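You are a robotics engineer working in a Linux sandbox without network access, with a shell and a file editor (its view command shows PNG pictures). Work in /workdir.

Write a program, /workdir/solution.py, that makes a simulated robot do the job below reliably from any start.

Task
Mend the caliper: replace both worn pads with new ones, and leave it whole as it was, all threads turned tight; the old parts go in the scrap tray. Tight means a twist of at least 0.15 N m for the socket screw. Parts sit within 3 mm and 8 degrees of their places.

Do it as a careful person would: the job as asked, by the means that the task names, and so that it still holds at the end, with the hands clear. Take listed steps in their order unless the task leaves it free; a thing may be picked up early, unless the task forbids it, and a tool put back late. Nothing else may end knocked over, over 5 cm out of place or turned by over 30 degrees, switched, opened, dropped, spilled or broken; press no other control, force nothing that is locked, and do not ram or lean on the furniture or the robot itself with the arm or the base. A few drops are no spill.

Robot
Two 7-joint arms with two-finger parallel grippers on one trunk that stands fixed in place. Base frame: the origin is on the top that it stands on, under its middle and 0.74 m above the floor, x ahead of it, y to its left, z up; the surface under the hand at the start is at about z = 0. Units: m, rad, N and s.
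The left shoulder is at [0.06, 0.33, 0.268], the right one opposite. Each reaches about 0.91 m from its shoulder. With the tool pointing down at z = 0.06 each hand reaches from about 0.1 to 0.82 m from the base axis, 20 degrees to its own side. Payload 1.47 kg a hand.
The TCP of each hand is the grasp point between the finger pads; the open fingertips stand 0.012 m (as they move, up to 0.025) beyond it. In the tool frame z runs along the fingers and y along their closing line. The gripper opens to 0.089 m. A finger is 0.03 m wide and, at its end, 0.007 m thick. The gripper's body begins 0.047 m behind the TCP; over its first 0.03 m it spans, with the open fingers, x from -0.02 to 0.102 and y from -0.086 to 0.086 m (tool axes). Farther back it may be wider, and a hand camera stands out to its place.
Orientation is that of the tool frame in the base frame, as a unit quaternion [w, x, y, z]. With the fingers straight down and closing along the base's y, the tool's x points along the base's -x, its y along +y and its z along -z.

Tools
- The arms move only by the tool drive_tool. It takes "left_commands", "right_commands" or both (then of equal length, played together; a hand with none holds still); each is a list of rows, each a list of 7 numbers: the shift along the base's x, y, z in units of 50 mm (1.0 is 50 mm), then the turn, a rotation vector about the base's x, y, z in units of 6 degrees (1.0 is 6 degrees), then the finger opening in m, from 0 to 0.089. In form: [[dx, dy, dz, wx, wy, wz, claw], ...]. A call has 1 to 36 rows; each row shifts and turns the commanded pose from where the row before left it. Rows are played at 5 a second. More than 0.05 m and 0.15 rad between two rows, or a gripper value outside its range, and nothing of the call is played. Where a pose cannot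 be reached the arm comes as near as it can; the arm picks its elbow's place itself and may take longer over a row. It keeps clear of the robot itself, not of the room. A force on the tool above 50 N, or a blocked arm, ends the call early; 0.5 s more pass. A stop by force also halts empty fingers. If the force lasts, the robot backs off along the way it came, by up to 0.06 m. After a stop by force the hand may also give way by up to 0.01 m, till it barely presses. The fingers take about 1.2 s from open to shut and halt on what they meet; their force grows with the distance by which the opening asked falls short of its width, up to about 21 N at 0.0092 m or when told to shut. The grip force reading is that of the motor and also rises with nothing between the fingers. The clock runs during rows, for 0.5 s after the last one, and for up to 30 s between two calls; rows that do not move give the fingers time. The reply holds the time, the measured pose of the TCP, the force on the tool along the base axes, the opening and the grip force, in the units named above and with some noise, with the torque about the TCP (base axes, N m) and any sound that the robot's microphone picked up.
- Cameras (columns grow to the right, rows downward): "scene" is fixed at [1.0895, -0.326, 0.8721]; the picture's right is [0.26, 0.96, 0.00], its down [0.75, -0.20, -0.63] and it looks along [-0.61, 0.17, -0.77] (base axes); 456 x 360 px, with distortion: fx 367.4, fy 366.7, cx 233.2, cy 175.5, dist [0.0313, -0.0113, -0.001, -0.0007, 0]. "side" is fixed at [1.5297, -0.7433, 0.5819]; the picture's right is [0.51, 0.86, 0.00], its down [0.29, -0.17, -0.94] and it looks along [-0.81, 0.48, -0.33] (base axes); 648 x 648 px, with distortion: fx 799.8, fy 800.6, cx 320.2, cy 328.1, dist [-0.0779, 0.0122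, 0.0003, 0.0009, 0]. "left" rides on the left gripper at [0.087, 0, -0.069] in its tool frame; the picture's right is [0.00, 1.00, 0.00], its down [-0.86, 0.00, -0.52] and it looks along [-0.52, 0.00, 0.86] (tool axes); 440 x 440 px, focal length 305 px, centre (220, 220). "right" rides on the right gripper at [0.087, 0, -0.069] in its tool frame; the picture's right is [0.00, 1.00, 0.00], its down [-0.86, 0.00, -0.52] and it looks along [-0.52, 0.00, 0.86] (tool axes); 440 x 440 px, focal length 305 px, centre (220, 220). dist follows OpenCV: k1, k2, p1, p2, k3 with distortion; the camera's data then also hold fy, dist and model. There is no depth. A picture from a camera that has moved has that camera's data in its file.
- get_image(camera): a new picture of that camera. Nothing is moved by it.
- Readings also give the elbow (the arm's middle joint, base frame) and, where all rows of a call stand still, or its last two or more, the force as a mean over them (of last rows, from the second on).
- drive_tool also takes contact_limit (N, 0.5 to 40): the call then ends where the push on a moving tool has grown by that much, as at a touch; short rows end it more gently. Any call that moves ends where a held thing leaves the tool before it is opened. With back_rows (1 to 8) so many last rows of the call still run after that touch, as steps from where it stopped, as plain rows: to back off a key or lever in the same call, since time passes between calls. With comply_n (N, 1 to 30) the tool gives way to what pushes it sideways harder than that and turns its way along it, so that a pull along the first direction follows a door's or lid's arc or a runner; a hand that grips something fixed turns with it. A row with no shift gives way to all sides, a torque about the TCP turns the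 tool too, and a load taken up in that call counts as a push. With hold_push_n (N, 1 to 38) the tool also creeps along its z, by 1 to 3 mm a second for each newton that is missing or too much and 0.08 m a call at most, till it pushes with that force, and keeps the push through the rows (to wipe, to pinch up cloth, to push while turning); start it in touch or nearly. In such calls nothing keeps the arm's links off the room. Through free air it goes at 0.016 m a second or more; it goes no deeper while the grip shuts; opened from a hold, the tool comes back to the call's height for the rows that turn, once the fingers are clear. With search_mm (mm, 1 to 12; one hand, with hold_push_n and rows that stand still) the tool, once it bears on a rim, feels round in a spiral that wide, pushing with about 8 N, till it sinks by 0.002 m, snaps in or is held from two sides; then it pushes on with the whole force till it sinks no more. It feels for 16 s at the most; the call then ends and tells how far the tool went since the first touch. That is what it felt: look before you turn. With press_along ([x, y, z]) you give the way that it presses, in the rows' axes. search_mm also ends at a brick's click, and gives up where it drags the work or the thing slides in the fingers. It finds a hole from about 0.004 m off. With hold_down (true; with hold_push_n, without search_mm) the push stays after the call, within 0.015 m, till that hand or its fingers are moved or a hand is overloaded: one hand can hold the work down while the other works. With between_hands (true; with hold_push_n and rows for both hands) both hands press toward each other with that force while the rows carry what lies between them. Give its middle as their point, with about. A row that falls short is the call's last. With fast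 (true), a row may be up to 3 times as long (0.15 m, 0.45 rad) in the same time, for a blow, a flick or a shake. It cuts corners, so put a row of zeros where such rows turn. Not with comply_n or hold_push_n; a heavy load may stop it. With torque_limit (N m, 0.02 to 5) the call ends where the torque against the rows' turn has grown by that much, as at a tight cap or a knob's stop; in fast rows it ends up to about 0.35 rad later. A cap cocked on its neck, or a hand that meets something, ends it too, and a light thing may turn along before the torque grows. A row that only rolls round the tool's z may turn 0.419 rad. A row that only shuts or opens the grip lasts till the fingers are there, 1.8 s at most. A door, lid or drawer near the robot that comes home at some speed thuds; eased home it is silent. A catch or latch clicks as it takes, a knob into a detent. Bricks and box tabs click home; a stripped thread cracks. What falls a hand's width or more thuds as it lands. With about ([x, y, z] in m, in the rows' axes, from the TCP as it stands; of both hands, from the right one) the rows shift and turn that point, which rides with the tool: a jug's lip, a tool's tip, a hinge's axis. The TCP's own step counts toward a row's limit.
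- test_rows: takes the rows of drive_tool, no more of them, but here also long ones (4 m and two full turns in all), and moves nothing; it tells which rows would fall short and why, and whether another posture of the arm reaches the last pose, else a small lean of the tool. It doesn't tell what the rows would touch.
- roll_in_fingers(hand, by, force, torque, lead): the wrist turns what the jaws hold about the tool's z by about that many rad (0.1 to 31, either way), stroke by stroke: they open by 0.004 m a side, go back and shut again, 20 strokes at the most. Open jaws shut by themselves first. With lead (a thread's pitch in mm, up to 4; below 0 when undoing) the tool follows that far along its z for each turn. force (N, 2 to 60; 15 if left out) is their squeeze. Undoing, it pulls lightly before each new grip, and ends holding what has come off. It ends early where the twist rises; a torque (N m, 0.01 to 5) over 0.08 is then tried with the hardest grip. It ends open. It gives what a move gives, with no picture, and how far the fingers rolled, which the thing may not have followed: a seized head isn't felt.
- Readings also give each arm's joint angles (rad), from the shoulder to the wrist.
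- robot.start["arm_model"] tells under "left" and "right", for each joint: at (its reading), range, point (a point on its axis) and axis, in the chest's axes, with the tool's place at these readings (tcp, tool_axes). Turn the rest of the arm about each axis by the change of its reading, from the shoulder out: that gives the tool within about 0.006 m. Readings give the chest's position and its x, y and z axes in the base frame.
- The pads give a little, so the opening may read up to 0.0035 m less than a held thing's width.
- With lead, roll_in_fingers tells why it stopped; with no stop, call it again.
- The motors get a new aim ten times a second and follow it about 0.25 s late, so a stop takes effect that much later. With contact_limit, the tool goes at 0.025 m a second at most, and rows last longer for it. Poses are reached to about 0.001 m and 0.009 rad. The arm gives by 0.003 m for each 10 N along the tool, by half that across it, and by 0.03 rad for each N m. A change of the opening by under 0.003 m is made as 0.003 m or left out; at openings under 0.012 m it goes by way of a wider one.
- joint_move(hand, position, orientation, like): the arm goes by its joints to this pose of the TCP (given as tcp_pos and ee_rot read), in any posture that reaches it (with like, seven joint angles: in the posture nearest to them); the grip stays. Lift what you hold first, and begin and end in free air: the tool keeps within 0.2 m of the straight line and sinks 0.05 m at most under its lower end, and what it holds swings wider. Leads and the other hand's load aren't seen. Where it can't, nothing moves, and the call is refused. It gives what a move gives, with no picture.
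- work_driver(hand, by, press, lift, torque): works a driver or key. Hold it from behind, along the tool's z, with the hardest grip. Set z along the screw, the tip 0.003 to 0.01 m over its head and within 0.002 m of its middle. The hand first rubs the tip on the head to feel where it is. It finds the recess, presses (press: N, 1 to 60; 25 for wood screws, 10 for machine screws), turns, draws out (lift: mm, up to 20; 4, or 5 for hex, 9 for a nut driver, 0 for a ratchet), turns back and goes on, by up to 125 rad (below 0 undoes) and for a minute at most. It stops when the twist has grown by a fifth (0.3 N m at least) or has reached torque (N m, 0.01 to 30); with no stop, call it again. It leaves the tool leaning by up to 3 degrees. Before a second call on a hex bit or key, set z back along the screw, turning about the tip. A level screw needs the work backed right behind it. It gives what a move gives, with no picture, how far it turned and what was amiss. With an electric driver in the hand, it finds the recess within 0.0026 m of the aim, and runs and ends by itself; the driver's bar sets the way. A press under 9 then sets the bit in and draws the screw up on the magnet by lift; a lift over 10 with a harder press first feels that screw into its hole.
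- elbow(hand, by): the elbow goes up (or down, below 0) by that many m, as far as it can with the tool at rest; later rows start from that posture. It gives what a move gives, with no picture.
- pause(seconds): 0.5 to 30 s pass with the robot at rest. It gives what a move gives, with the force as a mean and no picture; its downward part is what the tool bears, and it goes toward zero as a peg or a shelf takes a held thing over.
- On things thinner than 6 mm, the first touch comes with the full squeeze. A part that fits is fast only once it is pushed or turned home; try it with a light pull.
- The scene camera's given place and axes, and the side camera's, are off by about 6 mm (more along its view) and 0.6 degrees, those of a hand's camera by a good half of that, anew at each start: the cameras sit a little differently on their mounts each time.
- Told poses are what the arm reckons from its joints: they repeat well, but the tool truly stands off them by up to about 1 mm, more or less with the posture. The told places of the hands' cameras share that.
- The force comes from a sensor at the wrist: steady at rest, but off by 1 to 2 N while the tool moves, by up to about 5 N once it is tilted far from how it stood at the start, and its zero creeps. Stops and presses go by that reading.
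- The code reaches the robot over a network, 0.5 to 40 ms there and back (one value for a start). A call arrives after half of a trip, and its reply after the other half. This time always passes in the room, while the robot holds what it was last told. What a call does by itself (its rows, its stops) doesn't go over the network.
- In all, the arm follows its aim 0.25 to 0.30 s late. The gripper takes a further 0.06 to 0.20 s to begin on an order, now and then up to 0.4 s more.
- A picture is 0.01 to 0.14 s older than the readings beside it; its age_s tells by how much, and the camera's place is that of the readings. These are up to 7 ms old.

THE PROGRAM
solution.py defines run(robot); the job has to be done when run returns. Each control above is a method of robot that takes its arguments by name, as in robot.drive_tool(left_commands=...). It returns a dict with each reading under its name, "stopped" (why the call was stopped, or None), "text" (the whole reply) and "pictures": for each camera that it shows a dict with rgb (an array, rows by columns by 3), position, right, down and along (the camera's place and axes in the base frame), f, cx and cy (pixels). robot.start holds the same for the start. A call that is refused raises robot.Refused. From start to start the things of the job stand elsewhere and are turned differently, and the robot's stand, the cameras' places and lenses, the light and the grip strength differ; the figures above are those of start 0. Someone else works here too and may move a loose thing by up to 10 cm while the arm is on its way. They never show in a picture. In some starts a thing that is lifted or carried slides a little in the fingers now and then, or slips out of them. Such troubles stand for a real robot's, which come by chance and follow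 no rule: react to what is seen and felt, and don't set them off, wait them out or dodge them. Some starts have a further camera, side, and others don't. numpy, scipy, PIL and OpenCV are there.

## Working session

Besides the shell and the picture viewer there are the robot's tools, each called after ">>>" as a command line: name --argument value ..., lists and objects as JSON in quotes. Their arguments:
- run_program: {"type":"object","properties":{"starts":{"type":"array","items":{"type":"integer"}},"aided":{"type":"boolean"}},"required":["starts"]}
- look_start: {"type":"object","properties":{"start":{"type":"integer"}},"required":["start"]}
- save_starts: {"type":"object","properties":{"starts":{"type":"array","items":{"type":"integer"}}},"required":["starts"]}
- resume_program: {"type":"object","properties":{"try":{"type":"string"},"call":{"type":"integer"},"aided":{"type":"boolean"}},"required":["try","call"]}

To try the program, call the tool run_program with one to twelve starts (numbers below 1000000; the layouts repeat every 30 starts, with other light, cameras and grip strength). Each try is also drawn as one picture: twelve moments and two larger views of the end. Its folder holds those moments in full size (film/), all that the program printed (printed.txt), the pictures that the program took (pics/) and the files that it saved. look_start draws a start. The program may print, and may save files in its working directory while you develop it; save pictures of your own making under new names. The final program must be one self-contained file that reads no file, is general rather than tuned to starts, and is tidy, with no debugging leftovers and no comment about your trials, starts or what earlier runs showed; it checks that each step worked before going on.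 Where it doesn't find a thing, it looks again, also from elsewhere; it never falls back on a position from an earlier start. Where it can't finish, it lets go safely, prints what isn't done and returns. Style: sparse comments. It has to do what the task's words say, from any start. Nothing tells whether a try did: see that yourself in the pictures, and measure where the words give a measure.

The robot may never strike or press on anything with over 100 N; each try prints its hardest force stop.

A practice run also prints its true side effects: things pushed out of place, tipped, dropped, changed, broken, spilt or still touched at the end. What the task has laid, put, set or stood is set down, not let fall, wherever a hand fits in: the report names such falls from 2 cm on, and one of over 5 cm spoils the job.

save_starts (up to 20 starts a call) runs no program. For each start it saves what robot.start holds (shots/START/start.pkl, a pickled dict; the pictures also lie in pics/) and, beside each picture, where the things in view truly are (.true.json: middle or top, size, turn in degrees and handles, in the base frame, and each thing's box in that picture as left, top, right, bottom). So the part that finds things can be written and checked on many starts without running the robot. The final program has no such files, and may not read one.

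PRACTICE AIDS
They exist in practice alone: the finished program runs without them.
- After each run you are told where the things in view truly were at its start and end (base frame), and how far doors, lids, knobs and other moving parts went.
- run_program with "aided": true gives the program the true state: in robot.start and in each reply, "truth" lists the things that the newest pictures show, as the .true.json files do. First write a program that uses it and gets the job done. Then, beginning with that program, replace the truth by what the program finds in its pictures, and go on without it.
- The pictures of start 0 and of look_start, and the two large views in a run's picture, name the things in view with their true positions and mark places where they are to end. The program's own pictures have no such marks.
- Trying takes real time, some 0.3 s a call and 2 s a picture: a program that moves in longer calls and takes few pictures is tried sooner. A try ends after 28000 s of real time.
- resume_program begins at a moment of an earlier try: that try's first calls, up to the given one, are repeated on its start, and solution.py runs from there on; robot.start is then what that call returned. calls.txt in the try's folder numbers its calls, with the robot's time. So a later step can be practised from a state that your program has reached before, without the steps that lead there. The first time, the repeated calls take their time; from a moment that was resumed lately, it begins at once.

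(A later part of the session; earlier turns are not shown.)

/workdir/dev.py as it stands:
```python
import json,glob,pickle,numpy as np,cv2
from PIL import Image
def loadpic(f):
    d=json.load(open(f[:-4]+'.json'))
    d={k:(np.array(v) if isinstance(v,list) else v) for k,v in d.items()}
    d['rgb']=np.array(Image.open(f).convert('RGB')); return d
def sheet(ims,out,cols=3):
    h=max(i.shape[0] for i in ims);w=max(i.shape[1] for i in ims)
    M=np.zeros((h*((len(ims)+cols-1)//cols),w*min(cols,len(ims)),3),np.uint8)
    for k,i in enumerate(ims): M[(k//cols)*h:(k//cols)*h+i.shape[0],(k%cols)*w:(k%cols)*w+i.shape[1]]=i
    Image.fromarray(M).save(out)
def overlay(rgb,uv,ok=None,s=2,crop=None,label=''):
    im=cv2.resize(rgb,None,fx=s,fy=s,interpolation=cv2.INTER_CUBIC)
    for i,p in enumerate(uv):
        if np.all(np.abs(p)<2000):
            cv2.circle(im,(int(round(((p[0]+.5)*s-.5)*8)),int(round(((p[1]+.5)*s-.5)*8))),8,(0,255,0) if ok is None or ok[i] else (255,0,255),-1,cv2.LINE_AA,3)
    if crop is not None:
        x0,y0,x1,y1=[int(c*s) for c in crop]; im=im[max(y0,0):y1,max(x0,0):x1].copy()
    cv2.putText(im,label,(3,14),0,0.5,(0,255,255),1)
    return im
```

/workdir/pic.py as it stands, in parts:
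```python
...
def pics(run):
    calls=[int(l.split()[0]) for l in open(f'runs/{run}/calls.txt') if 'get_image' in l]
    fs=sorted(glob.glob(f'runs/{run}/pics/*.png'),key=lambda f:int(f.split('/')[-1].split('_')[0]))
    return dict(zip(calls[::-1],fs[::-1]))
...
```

```bash
cd /workdir && cat src/70_screws.py src/80_job.py; cat build.py e4.py mk.sh lg.sh pic.py
```

```text
# ---------------------------------------------------------------- screws

PITCH, THREAD, SOCKET = 1.25 * MM, 7.3 * MM, 4.3 * MM
HEAD_TOP, BAR_TOP = 0.128, 0.1285
TIGHT = 0.35


class Fitter(Keeper):
    """Turns the screws with the key, stroke by stroke, and follows them by the depth of its tip."""

    def head(self, end):
        """The top of a screw's head when it is home."""
        return at(self.things['caliper'].pose, (0, end * 0.058, HEAD_TOP))

    def sweep(self, head, hold):
        """The widest range of the key's yaw, in whole sixths of a turn, that the arm can follow over a head."""
        step, good = rad(5), []
        for yaw in np.arange(72) * step:
            postures = [self.arm.posture(flat(*head[:2], yaw, head[2] + h) @ inv(hold), roll=2.73) for h in (0, 0.03)]
            good.append(all(p is not None for p in postures) and self.room(postures[:1], 0.018) > 0.008)
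        count, first = max((len(list(itertools.takewhile(bool, good[k:] + good[:k]))), k) for k in range(72))
        middle, half = (first + (count - 1) / 2) * step, np.clip((count - 1) // 12, 0, 5) * np.pi / 6
        return middle - half, middle + half

    def take_key(self):
        if self.held:
            return
        key, heads = self.things['key'], [self.head(end) for end in (-1, 1)]
        choice = []
        for grip in sorted(GRIPS[KEY], key=lambda grip: grip.cost):
            if all(grip.cost <= other.cost for other in choice) and self.reaches(key.pose @ grip.tool, grip) is not None:
                span = min(np.ptp(self.sweep(head, inv(grip.tool))) for head in heads)
                choice += [grip._replace(cost=grip.cost + max(4 - span, 0))] * int(span > 1)
        if not choice:
            raise Trouble('the key cannot be worked on the screws')
        self.take(key, lambda: [(0, key.pose)], choice)

    def return_key(self):
        key, holder = self.things['key'], self.things['holder']
        for _ in range(3):
            if key.base is holder and abs(key.pose[:3, 0] @ holder.pose[:3, 0]) < 0.35:
                return
            self.take_key()
            self.bring_home(key)
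            if not key.base:
                break
        raise Trouble('the key is not back in its holder')

    def key_at(self, point, yaw):
        return flat(*point[:2], yaw, point[2]) @ inv(self.hold)

    def tip(self, tool):
        return at(tool, self.hold[:3, 3])

    def key_yaw(self, near):
        return near + wrap(yaw_of(self.arm.aim @ self.hold) - near)

    def arc(self, point, start, end, step=0.41):
        """Steps that turn the key on its tip; they may be long only as far as the hand just rolls."""
        tool = inv(self.hold)
        step = min(step, max(0.14, 1 / max(norm(tool[:2, 3]) / (0.9 * MM), norm(tool[:2, 2]) / 0.08, 1)))
        count = max(int(np.ceil(abs(end - start) / step)), 1)
        return [(self.key_at(point, yaw), 0) for yaw in np.linspace(start, end, count + 1)[1:]]

    def press(self, steps, **options):
        """Plays steps while the key is pushed down."""
        arm = self.arm
        done = arm.play(steps, hold_push_n=5, press_along=[0, 0, -1], **options)
        arm.aim = raised(arm.aim, arm.pose[2, 3] - arm.aim[2, 3] - done * 1.5 * MM)
        self.check_hold()

    def hop(self, point, height):
        """Lifts the key's tip to height and takes it over to point."""
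        arm = self.arm
        way = [arm.aim, raised(arm.aim, max(height - self.tip(arm.aim)[2], 0))]
        way += [self.key_at(np.r_[point[:2], z], self.key_yaw(0)) for z in (height, point[2])]
        arm.play([step for A, B in zip(way, way[1:]) for step in arm.leg(A, B) * 2])
        self.check_move()

    def feel(self, point, gap):
        """Touches down on a point from gap above it. Gives how much higher the tip came to rest."""
        self.hop(point + Z * gap, HEAD_TOP + 0.017)
        self.press([(self.arm.aim, 0)] * 8)
        trace('felt', self.tip(self.arm.pose)[2] - point[2], self.arm.force)
        return self.tip(self.arm.pose)[2] - point[2]

    def feel_screw(self, end):
        """Feels the key's length on the bar and then the rim of a screw's head. Gives how far that stands out."""
        arm, caliper = self.arm, self.things['caliper']
        longer = self.feel(at(caliper.pose, (0, end * 0.026, BAR_TOP)), 0.005)
        self.hold = inv(arm.pose) @ raised(arm.pose @ self.hold, -longer)
        return self.feel(at(caliper.pose, (0, end * 0.0525, HEAD_TOP)), THREAD + 0.006)

    def aim_key(self, end, first, last):
        """Brings the key over the bar near a screw and sights the key and the caliper."""
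        arm, caliper = self.arm, self.things['caliper']
        spot = at(caliper.pose, (0, end * 0.026, BAR_TOP + 0.022))
        yaw = next((yaw for yaw in np.linspace(first, last, 20)
                    if arm.posture(self.key_at(spot + Z * 0.008, yaw), roll=2.75) is not None), first)
        self.travel(self.key_at(spot, yaw))
        view = arm.view()
        self.gauge(view)
        self.locate(caliper, view)

    def draw_key(self, height):
        """Draws the key up till its tip is at height, working it loose if it binds."""
        arm = self.arm
        for wiggle in (0.05, -0.1, 0.1, -0.1, 0):
            if arm.move(raised(arm.aim, max(height - self.tip(arm.aim)[2], 0)), 0.004, contact_limit=10):
                return
            trace('BINDS', arm.force, arm.moment, self.tip(arm.pose))
            self.check_hold()
            arm.play(self.arc(self.tip(arm.aim) - Z * MM, self.key_yaw(0), self.key_yaw(0) + wiggle) * 2)
        raise Trouble('the key is stuck in a screw')

    def stroke(self, head, rise, start, end, step=0.41, **options):
        """Sets the key into a head that stands at rise and turns it. Gives the rise that its tip then tells."""
        arm = self.arm
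        over = head + Z * (rise + 0.0035)
        self.draw_key(max(over[2], self.tip(arm.pose)[2] + 0.003))
        trace('  drawn', (self.tip(arm.pose) - head) * 1000, arm.force)
        back = self.arc(self.tip(arm.aim), self.key_yaw((start + end) / 2), start)
        arm.play(back + arm.leg(back[-1][0], self.key_at(over, start)))
        self.check_move()
        self.press([(arm.aim, 0)] * 3 + self.arc(over, start, end, step), **options)
        trace('stroke', (self.tip(arm.pose) - head) * 1000 + [0, 0, 4.3], arm.force, arm.moment, arm.joints[[2, 6]], arm.stopped)
        return self.tip(arm.pose)[2] - head[2] + SOCKET

    def tighten(self, head, end):
        """Goes on turning a seated screw in small steps. True once the twist is well over what is asked."""
        arm = self.arm
        yaw, twist = self.key_yaw(end + 2.6), 0
        while twist < TIGHT and yaw > end - 0.1:
            steps = self.arc(np.r_[head[:2], self.tip(arm.aim)[2]], yaw, yaw - 0.1, 0.05)
            self.press(steps + steps[-1:] * 2)
            twist, yaw = arm.moment[2], yaw - 0.1
            trace('tighten', twist, self.tip(arm.pose)[2] - head[2] + SOCKET)
        for _ in range(8):
            if arm.moment[2] > 0.08:
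                arm.play(self.arc(self.tip(arm.aim), yaw, yaw + 0.04) * 2)
                yaw += 0.04
                trace('eased', arm.moment)
        return twist >= TIGHT

    def run_out(self, head, rise, first, last):
        """Undoes a screw till it must be free, or till the key misses. True in the first case."""
        gain = (last - first) / (2 * np.pi) * PITCH
        for _ in range(int(1.5 * THREAD / gain) + 3):
            told = self.stroke(head, min(rise, THREAD), first, last)
            if not -0.002 < told - min(rise + gain, THREAD) < 0.0027:
                break
            rise = min(told, rise + gain) if told < THREAD - 0.6 * MM else rise + gain
            if rise > THREAD + 0.6 * PITCH:
                return True
        return False

    def run_in(self, head, rise, first, last):
        """Does a screw up till it is tight, or till the key misses or the screw won't go on. True if tight."""
        gain, idle = (first - last) / (2 * np.pi) * PITCH, 0
        while idle < 2 * PITCH:
            near = rise - idle < gain + 0.6 * MM
            told = self.stroke(head, rise, first, last, 0.14 if near else 0.41, torque_limit=0.15)
            if not -0.002 - gain < told - rise < 0.0027:
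                break
            idle, rise = (0, told) if told < rise - 0.3 * MM else (idle + gain, rise)
            if self.arm.stopped and (rise - idle > 0.002 or self.tighten(head, last)):
                return rise - idle <= 0.002
        return False

    def work_screw(self, end, undo):
        """Turns a screw out till it is free of its thread, or in till it is tight."""
        done = False
        self.take_key()
        for attempt, offset in enumerate(FUMBLES * 1.3):
            first, last = self.sweep(self.head(end), self.hold)[::1 if undo else -1]
            self.aim_key(end, *((last, first) if done else (first, last)))
            slide = gap_between(inv(self.grasp.tool), self.hold)
            if slide[2] > 0.012 or not done and (attempt % 4 == 3 or slide[2] > 0.007 or abs(slide[4]) > 0.06):
                self.return_key()
                self.take_key()
                continue
            rise = self.feel_screw(end)
            if rise > THREAD + 0.003:
                continue
            if done and (rise > THREAD - 0.8 * MM if undo else rise < 0.8 * MM):
                return self.draw_key(HEAD_TOP + 0.025)
            done = (self.run_out if undo else self.run_in)(self.head(end) + offset, rise, first, last)
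            self.draw_key(HEAD_TOP + 0.023)
        raise Trouble('a screw could not be turned ' + ('out' if undo else 'tight'))

# ---------------------------------------------------------------- the job

class Job(Fitter):
    def prepare(self):
        self.things, self.near = {}, []
        self.find_caliper()
        self.find_leaflet()
        self.calibrate()
        caliper = self.things['caliper']
        self.add('bar', BAR, BAR_SEAT, caliper)
        _, holder, rack = (self.find(name) for name in ('tray', 'holder', 'rack'))
        rack.shape, holder.shape = RACK, HOLDER
        self.add('key', KEY, KEY_IN_HOLDER, holder)
        for k in (0, 1):
            self.add(f'new pad {k + 1}', NEW_PAD, PADS_IN_RACK[k], rack)
            self.add(f'worn pad {k + 1}', WORN_PAD, PAD_SEATS[k], caliper)
            self.add(f'spring {k + 1}', SPRING, SPRING_SEATS[k], caliper)

    def set_aside(self, name):
        part = self.things[name]
        if part.base or part.pose[2, 3] > 0.01:
            self.put(None, self.take(part, lambda: self.free_places(part)), 0.02, 0.008)

    def scrap(self, name):
        pad, tray = self.things[name], self.things['tray']
        if pad.base is tray:
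            return
        place = self.take(pad, lambda: self.tray_places((56, 46, 36, 20)), [g for g in PAD_GRIPS if g.width > 0.02])
        self.put(tray, inv(tray.pose) @ place, 0.045, 0.03)
        foot = pad.pose[:3, 3] * [1, 1, 0] + Z * 0.009
        pad.pose = pose(foot, turn(np.cross(pad.pose[:3, 2], -Z) * np.arcsin(pad.pose[2, 2])) @ pad.pose[:3, :3])
        view = self.look(tray.pose[:3, 3], 0.33)
        if view and self.locate(tray, view):
            self.lose(pad, 'may have missed the tray')

    def fit(self, name, seats, entry):
        """Puts a part into one of the seats, which are given in the caliper's frame."""
        part, caliper = self.things[name], self.things['caliper']
        for tries_left in range(3, -1, -1):
            if part.base is caliper:
                misses = [gap_between(caliper.pose @ seat, part.pose) for seat in seats]
                trace('fitted', name, min(misses, key=norm))
                if any(norm(miss[:3]) < 2.6 * MM and norm(miss[3:]) < rad(6) for miss in misses):
                    return
            if tries_left:
                place = self.take(part, lambda: [(0, caliper.pose @ seat) for seat in seats])
                self.put(caliper, min(seats, key=lambda seat: norm(gap_between(caliper.pose @ seat, place))), entry)
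        raise Trouble(f'the {name} does not sit right')

    def fit_pad(self, k):
        pad = self.things[f'new pad {k + 1}']
        self.fit(pad.name, self.pad_seats(pad, self.things['caliper'], NEW_PAD_SEATS), 0.054)

    def fit_spring(self, k):
        caliper = self.things['caliper']
        pad = min((inv(caliper.pose) @ t.pose for t in self.things.values() if t.shape is NEW_PAD),
                  key=lambda T: norm(T[:3, 3] - SPRING_SEATS[k][:3, 3]))
        x, y, _ = at(pad, Z * 0.06)
        seat = SPRING_SEATS[k].copy()
        seat[:2, 3] = x, (y + seat[1, 3]) / 2
        self.fit(f'spring {k + 1}', [seat, seat @ spin(Z * np.pi)], 0.022)

    def steps(self):
        both = (0, 1)
        return ([(f'undo screw {k + 1}', partial(self.work_screw, 2 * k - 1, True)) for k in both]
                + [('put the key down', self.return_key), ('take off the bar', partial(self.set_aside, 'bar'))]
                + [(f'take off spring {k + 1}', partial(self.set_aside, f'spring {k + 1}')) for k in both]
                + [(f'scrap worn pad {k + 1}', partial(self.scrap, f'worn pad {k + 1}')) for k in both]
                + [(f'fit new pad {k + 1}', partial(self.fit_pad, k)) for k in both]
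                + [(f'fit spring {k + 1}', partial(self.fit_spring, k)) for k in both]
                + [('fit the bar', partial(self.fit, 'bar', [BAR_SEAT, BAR_SEAT @ spin(Z * np.pi)], 0.017))]
                + [(f'tighten screw {k + 1}', partial(self.work_screw, 2 * k - 1, False)) for k in both]
                + [('put the key back', self.return_key)])

    def attempt(self, step):
        """Does a step. Where it fails, puts things in order and tries again."""
        for tries_left in range(7, -1, -1):
            try:
                if tries_left < 7 and 'key' in self.things:
                    self.recover()
                return step()
            except (Trouble, self.robot.Refused) as trouble:
                trace('TROUBLE', trouble)
                if not tries_left:
                    raise

    def withdraw(self):
        """Sets down what the hand still holds and takes the hand up, clear of the work."""
        arm = self.arm
        with suppress(Trouble, self.robot.Refused):
            if self.held:
                self.rise(0.2, 0.01)
                self.bring_home(self.held)
        if self.held:
            arm.move(raised(arm.aim, -arm.aim[2, 3]), 0.01, contact_limit=5)
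            arm.grip(self.grasp.claw)
        arm.move(raised(arm.aim, max(0.24 - arm.aim[2, 3], 0)), 0.02)


def run(robot):
    job = Job(robot)
    steps = [('find the things', job.prepare)] + job.steps()
    for k, (_, step) in enumerate(steps):
        try:
            job.attempt(step)
        except (Trouble, robot.Refused) as trouble:
            print(f'Stopped: {trouble}. Not done: {", ".join(name for name, _ in steps[k:])}.')
            break
    else:
        print('Both pads are replaced and both screws are tight.')
    job.withdraw()
import sys,glob,base64,re
src=''.join(open(f).read() for f in sorted(glob.glob('src/*.py')))
if len(sys.argv)>1 and sys.argv[1]!='final':
    src+=open('devtail.py').read()
    if len(sys.argv)>2: src+='\nBLOB=%r\n'%base64.b64encode(open(sys.argv[2],'rb').read()).decode()
    src+=open(sys.argv[1]).read()
else:
    src=''.join(l for l in src.splitlines(True) if not re.match(r'\s*trace\(',l))
compile(src,'s','exec'); open('solution.py','w').write(src); print(src.count('\n'),'lines')
def run(robot): dev_run(robot)
#!/bin/bash
# mk.sh state.pkl 'DROPS' STOP
( echo "DROPS = $2; STOP = ${3:-99}"; cat e6.py ) > e_tmp.py
if [ "$1" = - ]; then python3 build.py e_tmp.py; else python3 build.py e_tmp.py $1; fi
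#!/bin/bash
# condensed log
grep -v -e '> stopped.*TOUCH' -e '   drawn' -e 'TRUE \(leaflet\|brake cal\|pad holder\|scrap tray\|key holder\)' runs/$1/printed.txt | sed -E 's/ \[0\.[0-9]+, 0\.[0-9]+, 0\.[0-9]+\]$//; s/stopped in row [0-9]+ \(\w+ hand\): TOUCHu/T/; s/  +/ /g' | cut -c1-${2:-170}
import sys,glob
def pics(run):
    calls=[int(l.split()[0]) for l in open(f'runs/{run}/calls.txt') if 'get_image' in l]
    fs=sorted(glob.glob(f'runs/{run}/pics/*.png'),key=lambda f:int(f.split('/')[-1].split('_')[0]))
    return dict(zip(calls[::-1],fs[::-1]))
if __name__=='__main__':
    from mont import mont
    P=pics(sys.argv[1]); mont([P[int(c)] for c in sys.argv[4:]],'v/a.png',int(sys.argv[2]),float(sys.argv[3]))
```

```bash
cd /workdir && ./lg.sh 026_start111 200 | grep -n -e '=====' -e DROP -e TROUBLE -e missed -e hunt | head -50; python3 -c "
from pic import pics
P=pics('026_start111'); print(sorted(P)[-90:])"; ls runs/026_start111 runs/026_start111/film; cat devtail.py e6.py
```

```text
1:[116 0s] ===== 2 put the key down
2:[118 249s] FORCED DROP key [0.398 0.525 0.1603]
6:[120 251s] TROUBLE the key has slipped out of the fingers
19:[133 272s] hunt key 1.3556 0.6312 None [0.4419 0.5203 0.0064] [[0.65, 0.76, -0.0], [-0.05, 0.04, 1.0], [0.76, -0.65, 0.07]]
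35:[152 300s] ===== 3 take off the bar
45:[169 329s] ===== 4 take off spring 1
52:[179 342s] FORCED DROP spring 1 [0.3913 0.4006 0.1288]
54:[181 345s] TROUBLE the spring 1 has slipped out of the fingers
58:[196 370s] hunt spring 1 1.2805 0.6803 None [0.3918 0.3993 0.0067] [[-0.74, -0.67, 0.0], [-0.0, 0.0, 1.0], [-0.67, 0.74, -0.0]]
78:[231 424s] missed Tch 0.0436 [-0.7 -0.1 -9.5 4.2 -3.8 -2.8] [0.1 1. 0.9]
86:[252 451s] missed Tch 0.0436 [ 0.2 0.3 -9.7 -0.4 -3.4 0.9] [0.3 0.8 0.1]
94:[269 474s] missed Tch 0.0436 [ 0.5 -0.2 -9.4 7.2 -3.1 -1.2] [0. 0.7 0. ]
98:[281 486s] missed Tch 0.0436 [-0.4 -0.1 -9.8 -2.9 -0.6 4.4] [ 0.2 0.5 -0.3]
107:[298 509s] missed Tch 0.0436 [ -0.1 -0.5 -10.1 1.7 1.5 0.5] [0.3 1. 0.5]
108:[301 512s] TROUBLE the spring 1 could not be gripped
111:[315 533s] hunt spring 1 1.3199 0.7513 None [0.4811 0.3828 0.0069] [[0.67, -0.74, -0.0], [-0.0, -0.0, 1.0], [-0.74, -0.67, -0.0]]
119:[333 561s] missed Tch 0.0439 [-0.1 -0.1 -8.9 1.6 -2. -1.2] [0. 0.9 0.9]
127:[350 584s] missed Tch 0.0439 [-0.4 -0.2 -9. 3.2 -4.6 -3.1] [0.2 0.9 0.5]
135:[367 607s] missed Tch 0.0439 [ 0. -0.4 -7.4 7.2 -6.8 2.3] [0.4 0.9 0.7]
144:[384 630s] missed Tch 0.0439 [ 0.1 -0.5 -9.5 1.7 -5.8 -1.3] [0.1 0.9 1.1]
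153:[401 654s] missed Tch 0.0439 [ 0.1 -0.8 -6.6 7.7 -4.6 0.6] [0.5 0.7 0.2]
154:[404 657s] TROUBLE the spring 1 could not be gripped
160:[418 679s] hunt spring 1 1.2985 0.6853 None [0.4813 0.3826 0.0067] [[0.68, -0.74, -0.0], [-0.0, -0.0, 1.0], [-0.74, -0.68, -0.0]]
168:[433 703s] missed Tch 0.0436 [-0.1 -0.4 -9.5 4.5 -0.9 2.3] [0.4 0.7 0. ]
176:[451 727s] missed Tch 0.0436 [ 0.5 -0.1 -7.7 5.1 -2. 3.3] [0.5 0.9 0.2]
183:[464 743s] missed Tch 0.0436 [ 0.5 -0.5 -8.5 1.2 0.3 0.1] [0.6 0.8 0.3]
190:[479 762s] missed Tch 0.0436 [ 0.1 -0.2 -6.9 4. -2.7 3.1] [-0.7 1.5 3.3]
197:[492 778s] missed Tch 0.0436 [ 0.3 -0.3 -7.7 1.1 -3.6 0.4] [0.7 0.5 0.4]
198:[495 781s] TROUBLE the spring 1 could not be gripped
203:[509 802s] hunt spring 1 1.3266 0.7208 None [0.4809 0.3828 0.0068] [[0.68, -0.74, -0.0], [-0.0, -0.0, 1.0], [-0.74, -0.68, -0.0]]
211:[526 828s] missed Tch 0.0436 [ 0.6 -0. -9.3 1.6 -5. 2.9] [0.7 0.6 0.5]
220:[544 852s] missed Tch 0.0436 [-0.7 -0.1 -9.2 3.5 -2.7 -3.7] [0.3 1. 1.3]
228:[562 876s] missed Tch 0.0436 [-0.2 -0.2 -9.5 3.9 -3. 0.4] [0.2 0.7 0.7]
235:[575 892s] missed Tch 0.0436 [ 0. -0.6 -6.5 2.8 -1.5 3.1] [0.8 0.6 0.6]
241:[585 902s] missed Tch 0.0436 [-0.5 0.1 -7.6 4.3 -2.8 -3.3] [-0.2 1.3 2.3]
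242:[588 905s] TROUBLE the spring 1 could not be gripped
245:[602 926s] hunt spring 1 1.298 0.6904 None [0.4812 0.383 0.0068] [[0.68, -0.74, 0.0], [-0.0, -0.0, 1.0], [-0.74, -0.68, -0.0]]
253:[617 950s] missed Tch 0.0439 [ 0.7 -0.2 -9.3 2.4 -2.3 4.7] [0.6 0.5 0.3]
259:[630 967s] missed Tch 0.0439 [-0.5 -0.8 -4.2 -0.9 -2. 3.8] [0.9 0.7 0.6]
267:[649 993s] missed Tch 0.0439 [-0.5 -0.7 -5.2 -1.8 0.8 -0.8] [0.4 1.2 0.7]
277:[667 1017s] missed Tch 0.0439 [-0.3 -0.2 -9.6 -1.4 -1.5 3.3] [0.8 0.5 0.6]
285:[686 1043s] missed Tch 0.0439 [ 0.5 0.2 -9.2 8. 1. 0.3] [0.7 0.5 0.9]
286:[689 1046s] TROUBLE the spring 1 could not be gripped
289:[703 1067s] hunt spring 1 1.3026 0.7208 None [0.4809 0.3828 0.0067] [[0.68, -0.73, -0.0], [-0.0, -0.0, 1.0], [-0.73, -0.68, -0.0]]
297:[718 1091s] missed Tch 0.0439 [-0.1 0.2 -5.4 1.9 -2.4 0.3] [0.4 0.5 0.8]
306:[735 1115s] missed Tch 0.0439 [ 0.1 -0. -7.2 0.6 -4.7 4.7] [0.6 0.7 0.8]
315:[752 1138s] missed Tch 0.0439 [ 0.6 -0.2 -8.7 -0.9 -1.7 2.9] [0. 0.9 0.7]
323:[769 1161s] missed Tch 0.0439 [ 0.1 -0.6 -4. 6.4 -6.9 0.7] [0.6 0.5 0.5]
334:[786 1185s] missed Tch 0.0439 [-0.5 -0.4 -7.1 -2.3 -1.2 0.7] [0.4 0.5 0.6]
335:[789 1188s] TROUBLE the spring 1 could not be gripped
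[521, 531, 534, 537, 540, 549, 552, 555, 558, 567, 570, 573, 580, 582, 592, 594, 596, 598, 600, 602, 605, 608, 611, 614, 622, 624, 627, 635, 638, 641, 644, 654, 657, 660, 663, 672, 675, 678, 681, 693, 695, 697, 699, 701, 703, 706, 709, 712, 715, 723, 726, 729, 732, 740, 743, 746, 749, 757, 760, 763, 766, 774, 777, 780, 783, 793, 795, 797, 799, 801, 803, 806, 808, 811, 819, 822, 825, 832, 835, 838, 841, 851, 853, 856, 865, 867, 870, 877, 878, 879]
runs/026_start111:
calls.txt
film
film.png
pics
printed.txt
solution.py
state_152.pkl
state_169.pkl

runs/026_start111/film:
00_0s.png
01_38s.png
02_103s.png
03_156s.png
04_223s.png
05_345s.png
06_475s.png
07_723s.png
08_845s.png
09_990s.png
10_1221s.png
11_1304s.png

# ---- development only
import pickle, base64, traceback, time as _time
np.set_printoptions(precision=4, suppress=True, linewidth=200)
_LAST = {}
def trace(*a):
    out = []
    for x in a:
        if isinstance(x, np.ndarray) and x.shape == (6,): x = np.round(x * 1000, 1)
        if isinstance(x, (float, np.floating)): x = round(float(x), 4)
        if isinstance(x, str) and x.startswith('stopped in row'): x = x[:70].replace('the force on the tool changed by as m', 'TOUCH')
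        out.append(x)
    print('[%d %.0fs]' % (_LAST.get('n', 0), _LAST.get('t', 0)), *out)
class Spy:
    def __init__(s, robot, extra=None):
        s._r = robot; s.Refused = robot.Refused; s.start = dict(extra or {}); s.start.update(robot.start)
        if extra: s.start['pictures'] = extra['pictures']
    def __getattr__(s, k):
        f = getattr(s._r, k)
        def g(**kw):
            r = f(**kw); _LAST['n'] = _LAST.get('n', 0) + 1; _LAST['t'] = r.get('t', _LAST.get('t', 0))
            for t in (r.get('truth') or []) if k == 'get_image' else []:
                if 'centre' in t:
                    key = (t['name'], tuple(t['centre']), t.get('yaw'))
                    if key not in _LAST.setdefault('seen', set()):
                        _LAST['seen'].add(key); _LAST['n'] > 16 and trace('     TRUE', t['name'], t['centre'], t.get('yaw'), t.get('size'))
            ex = [l for l in r['text'].split('\n') if l and not l.startswith(('left_', 'right_', 'chest', 't:', 'stops so far', 'left joints', 'right joints'))]
            if ex and k != 'get_image': trace('  <%s>' % k, ' | '.join(ex)[:330].replace('the force on the tool changed by as much as was asked; the commanded pose now lies on the row\'s line, as far along as the tool got', 'TOUCH'))
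            return r
        return g
SHAPES = {k: v for k, v in globals().items() if isinstance(v, Shape)}
def save_state(job, tag):
    name = lambda s: next(k for k, v in SHAPES.items() if v is s)
    st = dict(n=_LAST['n'], side=job.arm.side, mount=job.arm.mount, home=job.arm.home, claw=job.arm.claw, aim=job.arm.aim,
              things=[(t.name, name(t.shape), t.pose, t.base and t.base.name) for t in job.things.values()],
              seats={t.name: [(b.name, T) for b, T in t.seats] for t in job.things.values()}, lost=[t.name for t in job.things.values() if t.lost], held=job.held and job.held.name, hold=job.hold, grasp=tuple(getattr(job, 'grasp', ()) or ()), tag=tag,
              start={k: (v if k != 'pictures' else dict.fromkeys(v)) for k, v in job.robot.start.items() if k in ('arm_model', 'pictures')})
    pickle.dump(st, open('state_%03d.pkl' % _LAST['n'], 'wb')); trace('STATE', tag)
def load_state(cls, robot, blob):
    st = pickle.loads(base64.b64decode(blob)); _LAST['n'] = st['n']
    job = cls(Spy(robot, st['start'])); job.arm = a = [a for a in job.arms if a.side == st['side']][0]
    a.mount, a.home, a.claw, a.aim = st['mount'], st['home'], st['claw'], st['aim']
    for n, s, T, b in st['things']: job.add(n, SHAPES[s], T)
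    for n, s, T, b in st['things']: job.things[n].base = b and job.things[b]
    job.held, job.hold = st['held'] and job.things[st['held']], st['hold']
    for t in job.things.values():
        t.seats = [(job.things[b], T) for b, T in st['seats'][t.name]] if 'seats' in st else [(t.base, inv(t.base.pose) @ t.pose)] if t.base else []
    for n in st.get('lost', ()): job.things[n].lost = True
    if len(st['grasp']) == 5: job.grasp = Grip(*st['grasp'])
    return job, st['tag']

def dev_run(robot, stop=99):
    if 'BLOB' in globals():
        job, tag = load_state(Job, robot, BLOB); first = 0 if isinstance(tag, str) else tag
    else:
        job = Job(Spy(robot)); job.attempt(job.prepare); first = 0; save_state(job, 0)
        for t in job.things.values(): trace(t.name, t.pose[:3, 3], np.degrees(yaw_of(t.pose)))
    try:
        for k, (name, step) in list(enumerate(job.steps()))[first:stop]:
            trace('=====', k, name); _LAST['step'] = k; job.attempt(step); save_state(job, k + 1)
        job.withdraw(); print('ALL DONE')
    except Exception:
        print(traceback.format_exc()); job.arm.view(); job.fixed_views()
_put = Handler.put
def put(self, base, place, entry, slack=3.5 * MM):
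    k = _LAST.get('step'); arm = self.arm
    if DROPS.get(k):
        frac = DROPS[k].pop(0)
        T = raised(self.tool_for(base.pose @ place if base else place), entry + 0.012)
        A, B, last = self.route(T, arm.opening)
        arm.move(A)
        if B is not None and frac > 0:
            mid = arm.joints + (last - arm.joints) * frac
            arm.jump(arm.chain(mid)[0], mid)
        trace('FORCED DROP', self.held.name, (arm.pose @ self.hold)[:3, 3])
        arm.grip(self.grasp.claw); arm.grip(0); arm.opening = 0
        self.check_hold()
    return _put(self, base, place, entry, slack)
Handler.put = put
def run(robot): dev_run(robot, STOP)
```

```bash
cd /workdir && ./lg.sh 026_start111 200 | sed -n 52,108p; python3 pic.py 026_start111 3 1 865 867 870 877 878 879
```

```text
[179 342s] FORCED DROP spring 1 [0.3913 0.4006 0.1288]
[180 343s] <drive_tool> heard: thud
[181 345s] TROUBLE the spring 1 has slipped out of the fingers
[185 350s] TRUE pad spring [0.392, 0.399, 0.006] -138.0
[189 357s] spot spring 1 [(0.0, 0.0), (0.75, 0.44), (0.72, 0.53), (1.21, 0.7), (0.94, 0.65), (0.67, 0.37), (1.01, 0.68), (1.12, 0.76), (0.89, 0.47)]
[196 370s] spot spring 1 [(0.0, 0.0), (0.73, 0.39), (0.37, 0.24), (1.28, 0.68), (0.39, 0.28), (0.56, 0.29), (0.38, 0.28), (0.68, 0.44), (0.65, 0.45), (0.69, 0.28)]
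[196 370s] hunt spring 1 1.2805 0.6803 None [0.3918 0.3993 0.0067] [[-0.74, -0.67, 0.0], [-0.0, 0.0, 1.0], [-0.67, 0.74, -0.0]]
[196 370s] take spring 1 0.08 [ 0. -1. 0.] [0.4894 0.3903 0.0066]
[199 376s] locate spring 1 0.7414 [-0.1 -0.3 0.1 -0.2 0. 0.4]
[201 378s] locate spring 1 0.6842 [ 0.4 -0.4 -0. 0.4 0.3 6.7]
[205 383s] gripped 0.0799 [ 0.2 -0.4 -0.2 -1.2 -2.2 -2.1] [-0.07 -0.56 0.17]
[208 386s] TRUE pad spring [0.391, 0.399, 0.096] -138.0
[208 386s] gauge wide 0 0.619 0.7619 [ 1.6 -1.4 0.7 -13.5 -11.6 -1.9]
[208 386s] gauge spring 1 0.7619 [-2.1 -0.2 0.7 0.5 17.8 -1.9] 0.0799 False
[208 386s] SLID
[210 389s] TRUE pad spring [0.481, 0.382, 0.037] -48.0
[210 389s] gauge spring 1 0.7381 [ 0.1 -0.2 -0.2 -3.5 14.4 1.9] 0.0799 False
[214 397s] lowered spring 1 0.001 Tc [-0.3 -0.5 0.4] [ 0.1 0.4 1. 0.1 -1.7 -2.7]
[216 400s] take spring 1 0.035 [ 0. -0.44 -0.9 ] [0.3228 0.1844 0.0004]
[219 406s] TRUE pad spring [0.481, 0.383, 0.006] -49.0
[219 406s] locate spring 1 0.5455 [ -1.5 -1.7 0.1 0.3 -0.4 -14.5]
[219 406s] searched spring 1 0.5455 [ -1.5 -1.7 0.1 0.3 -0.4 -14.4]
[222 410s] searched spring 1 0.6897 [-1.7 -3.2 -0.1 0.1 -0.3 -9.2]
[225 414s] locate spring 1 0.4364 [-0.9 0.6 0. 0. -0. -8.1]
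[225 414s] searched spring 1 0.3929 [ 0.4 1.7 0.1 0.1 -0.2 -10.4]
[228 418s] searched spring 1 0.8161 [ 0.3 1.4 0. 0.1 -0.3 33.9]
[231 424s] missed Tch 0.0436 [-0.7 -0.1 -9.5 4.2 -3.8 -2.8] [0.1 1. 0.9]
[234 426s] take spring 1 0.035 [ 0. -0.44 -0.9 ] [0.2828 0.1844 0.0004]
[236 429s] locate spring 1 0.5152 [-0.7 0.2 0. 0.3 -0.3 11.9]
[236 429s] searched spring 1 0.4462 [ 0. -1.1 0.1 0.3 -0.4 -95. ]
[239 433s] searched spring 1 0.8506 [ 0.2 0. 0. 0. -0.3 -3.9]
[242 437s] locate spring 1 0.4464 [ 0.1 0.4 0.1 -0.1 -0.2 -11.7]
[242 437s] searched spring 1 0.3929 [ 0. 0.3 0.1 -0. -0.1 -17.9]
[245 441s] searched spring 1 0.7471 [ 0. -0.6 -0. -0.1 -0.1 -55.6]
[252 451s] missed Tch 0.0436 [ 0.2 0.3 -9.7 -0.4 -3.4 0.9] [0.3 0.8 0.1]
[255 454s] take spring 1 0.035 [ 0. -0.44 -0.9 ] [0.3028 0.2044 0.0004]
[257 456s] locate spring 1 0.5303 [-0.3 0.9 0.2 0.2 -0.2 22.3]
[257 456s] searched spring 1 0.4848 [-1.4 0.7 0. 0.2 -0.2 78.1]
[260 460s] searched spring 1 0.7126 [ 0.3 0.2 0. -0.1 -0.1 -4.8]
[263 464s] locate spring 1 0.5 [ 0. 0.8 0.1 0.1 -0. 8.9]
[263 464s] searched spring 1 0.5357 [-1.5 -0.3 0.1 0.1 -0.1 8.4]
[266 468s] searched spring 1 0.6322 [-0.4 -0.5 -0.1 -0.1 -0.1 15.2]
[269 474s] missed Tch 0.0436 [ 0.5 -0.2 -9.4 7.2 -3.1 -1.2] [0. 0.7 0. ]
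[272 477s] take spring 1 0.035 [ 0. -0.44 -0.9 ] [0.3028 0.2044 0.0004]
[274 479s] locate spring 1 0.5606 [ -0.2 0.2 0.1 0.3 -0.4 -33.8]
[276 480s] locate spring 1 0.5714 [-0.5 -0. 0.1 -0. -0. 12.7]
[281 486s] missed Tch 0.0436 [-0.4 -0.1 -9.8 -2.9 -0.6 4.4] [ 0.2 0.5 -0.3]
[284 489s] take spring 1 0.035 [ 0. -0.44 -0.9 ] [0.2828 0.1844 0.0004]
[286 491s] TRUE retaining bar [0.404, 0.283, 0.01] -75.0
[286 491s] locate spring 1 0.5231 [ 0.5 -0.1 0. 0.3 -0.4 -18.1]
[286 491s] searched spring 1 0.4923 [ 0.5 -0.1 0.1 0.3 -0.4 -18.7]
[289 495s] searched spring 1 0.7816 [ 0.8 -0. -0. -0. -0.2 21.4]
[292 499s] locate spring 1 0.4286 [ -0.6 -0.1 0.1 0. -0. -21.1]
[292 499s] searched spring 1 0.4821 [ 0.4 1.5 0.1 0.3 -0.2 -5.2]
[295 503s] searched spring 1 0.8161 [-0.1 0.6 0. 0.1 -0.3 52.2]
[298 509s] missed Tch 0.0436 [ -0.1 -0.5 -10.1 1.7 1.5 0.5] [0.3 1. 0.5]
[301 512s] TROUBLE the spring 1 could not be gripped
```

View /workdir/v/a.png

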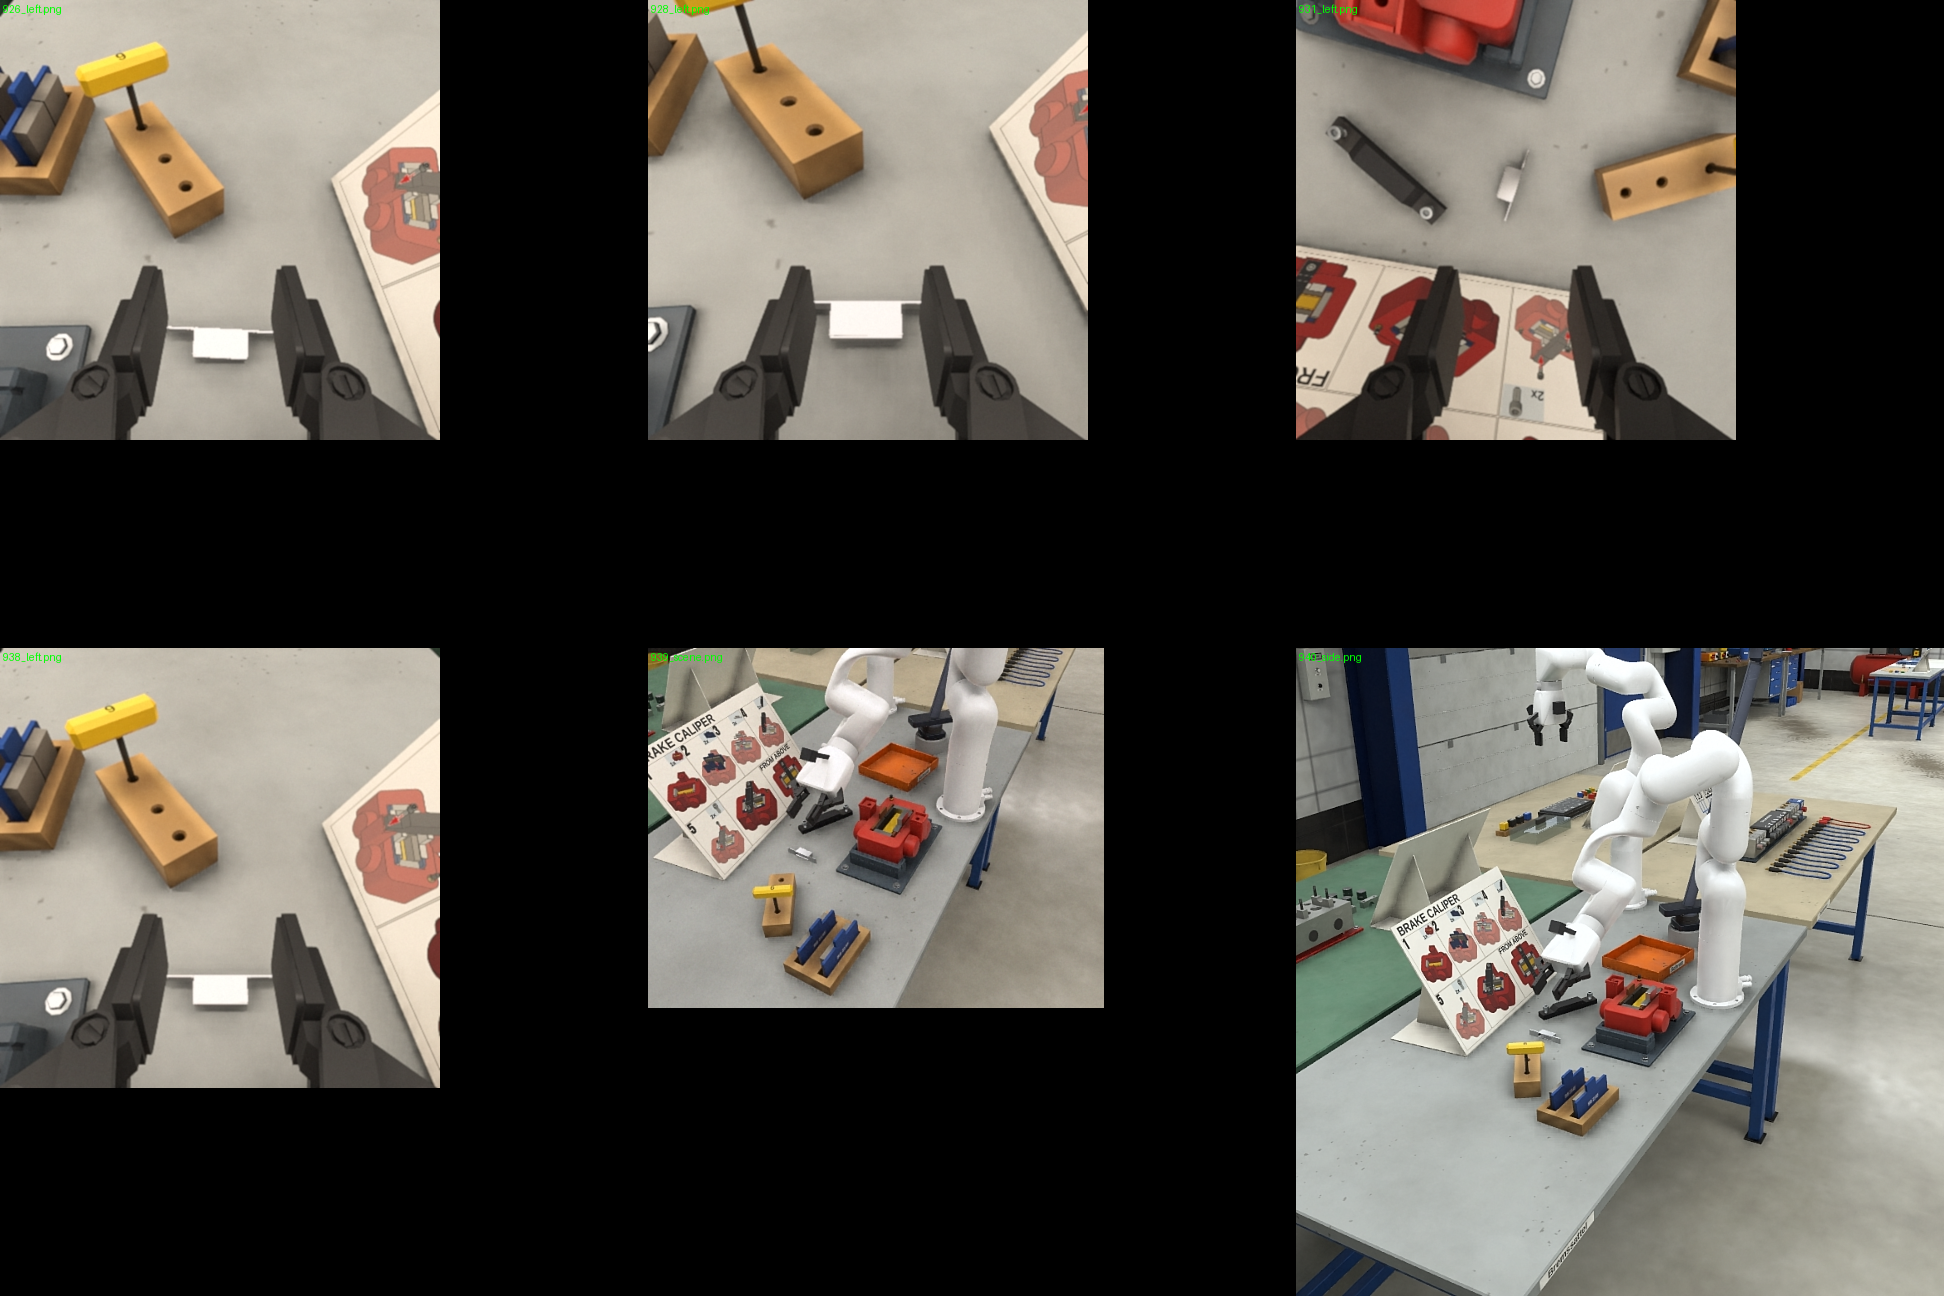

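```bash
cd /workdir && cat lib.py t21.py | head -80; python3 - <<'E'
from pic import pics
import cv2, numpy as np
P=pics('026_start111')
out=[]
for c,(x,y) in ((867,(220,320)),(870,(215,185)),(201,(220,300)),(208,(220,300)),(210,(220,300)),(178,(220,300))):
    if c not in P: print('no',c); continue
    im=cv2.imread(P[c]); out.append(cv2.resize(im[y-70:y+70,x-100:x+100],None,fx=3,fy=3,interpolation=cv2.INTER_CUBIC))
while len(out)%3: out.append(out[0]*0)
cv2.imwrite('v/a.png',np.vstack([np.hstack(out[i:i+3]) for i in range(0,len(out),3)])); print(sorted(P)[:70])
E
```

```text
import glob,time,sys
for f in sorted(glob.glob('src/*.py')): exec(open(f).read())
exec(open('devtail.py').read())
from dev import *
from summ import load
def hview(f,mount,opening=.089):
    p=loadpic(f); tool=camera_pose(p)@inv(pose((0.088,0,-0.069))@pose(R=CAMERA_IN_TOOL[:3,:3]))
    v=View(p,mount,placed(tool,finger_boxes(opening))); v.tool=tool; return v
def show(v,items,s=3,crop=None,label=''):
    U=[];O=[]
    for sh,T in items:
        others=[b for s2,T2 in items if T2 is not T for b in placed(T2,s2.boxes)]
        _,uv,n=v.edges_of(sh,T,others)
        if len(uv): o,w=v.edge_offsets(uv,n,1.5); U.append(uv); O.append((abs(o)<.9)&(w>.3))
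    return overlay(v.rgb,np.vstack(U),np.concatenate(O),s=s,crop=crop,label=label)
def state(f):
    st=pickle.load(open(f,'rb')); st['T']={n:T for n,s,T,b in st['things']}; st['S']={n:SHAPES[s] for n,s,T,b in st['things']}; return st
from t16 import *
from pic import pics
P=pics('025_start112')
job=jobfrom('runs/025_start112/state_483.pkl',22)
p=job.things['spring 1']; p.lost=True; others=job.boxes(); ims=[]
for cs in ((501,503,505),(511,513,515),(521,523,525)):
  views=[hview(P[c],job.arm.mount,0.089 if c<506 else .02) for c in cs]
  for a in (0,90,180):
    _,T=search(SPRING,[T@SPRING.lying(a) for T in yawed(pose((.5,-.303,0)),np.arange(0,360,12))],views,0.03,others)
    T,sh=refine(SPRING,T,views,STANDING,others)
    s=scan(SPRING,[T],np.zeros((1,3)),views,others,MM)[0]
    c=climb(SPRING,T,views,others)
    print(cs,a,round(s,2),round(sh,2),np.round(at(T,SPRING.middle),4),round(np.degrees(yaw_of(T))),'climb',np.round(c[:2],2),np.round(c[2][:3,2],2))
    if cs[0]==511 and a!=90:
      for v in views:
        u=v.project(at(T,SPRING.middle)); ims.append(show(v,[(SPRING,T)],4,(u[0]-50,u[1]-50,u[0]+50,u[1]+50),str(a)))
sheet(ims,'v/a.png',3)
no 178
[123, 125, 127, 129, 131, 133, 136, 138, 144, 146, 150, 155, 163, 172, 185, 187, 189, 191, 194, 196, 199, 201, 208, 210, 219, 222, 225, 228, 236, 239, 242, 245, 257, 260, 263, 266, 274, 276, 286, 289, 292, 295, 305, 307, 309, 311, 313, 315, 318, 321, 324, 327, 338, 341, 344, 347, 355, 358, 361, 364, 372, 375, 378, 381, 389, 392, 395, 398, 408, 410]
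```

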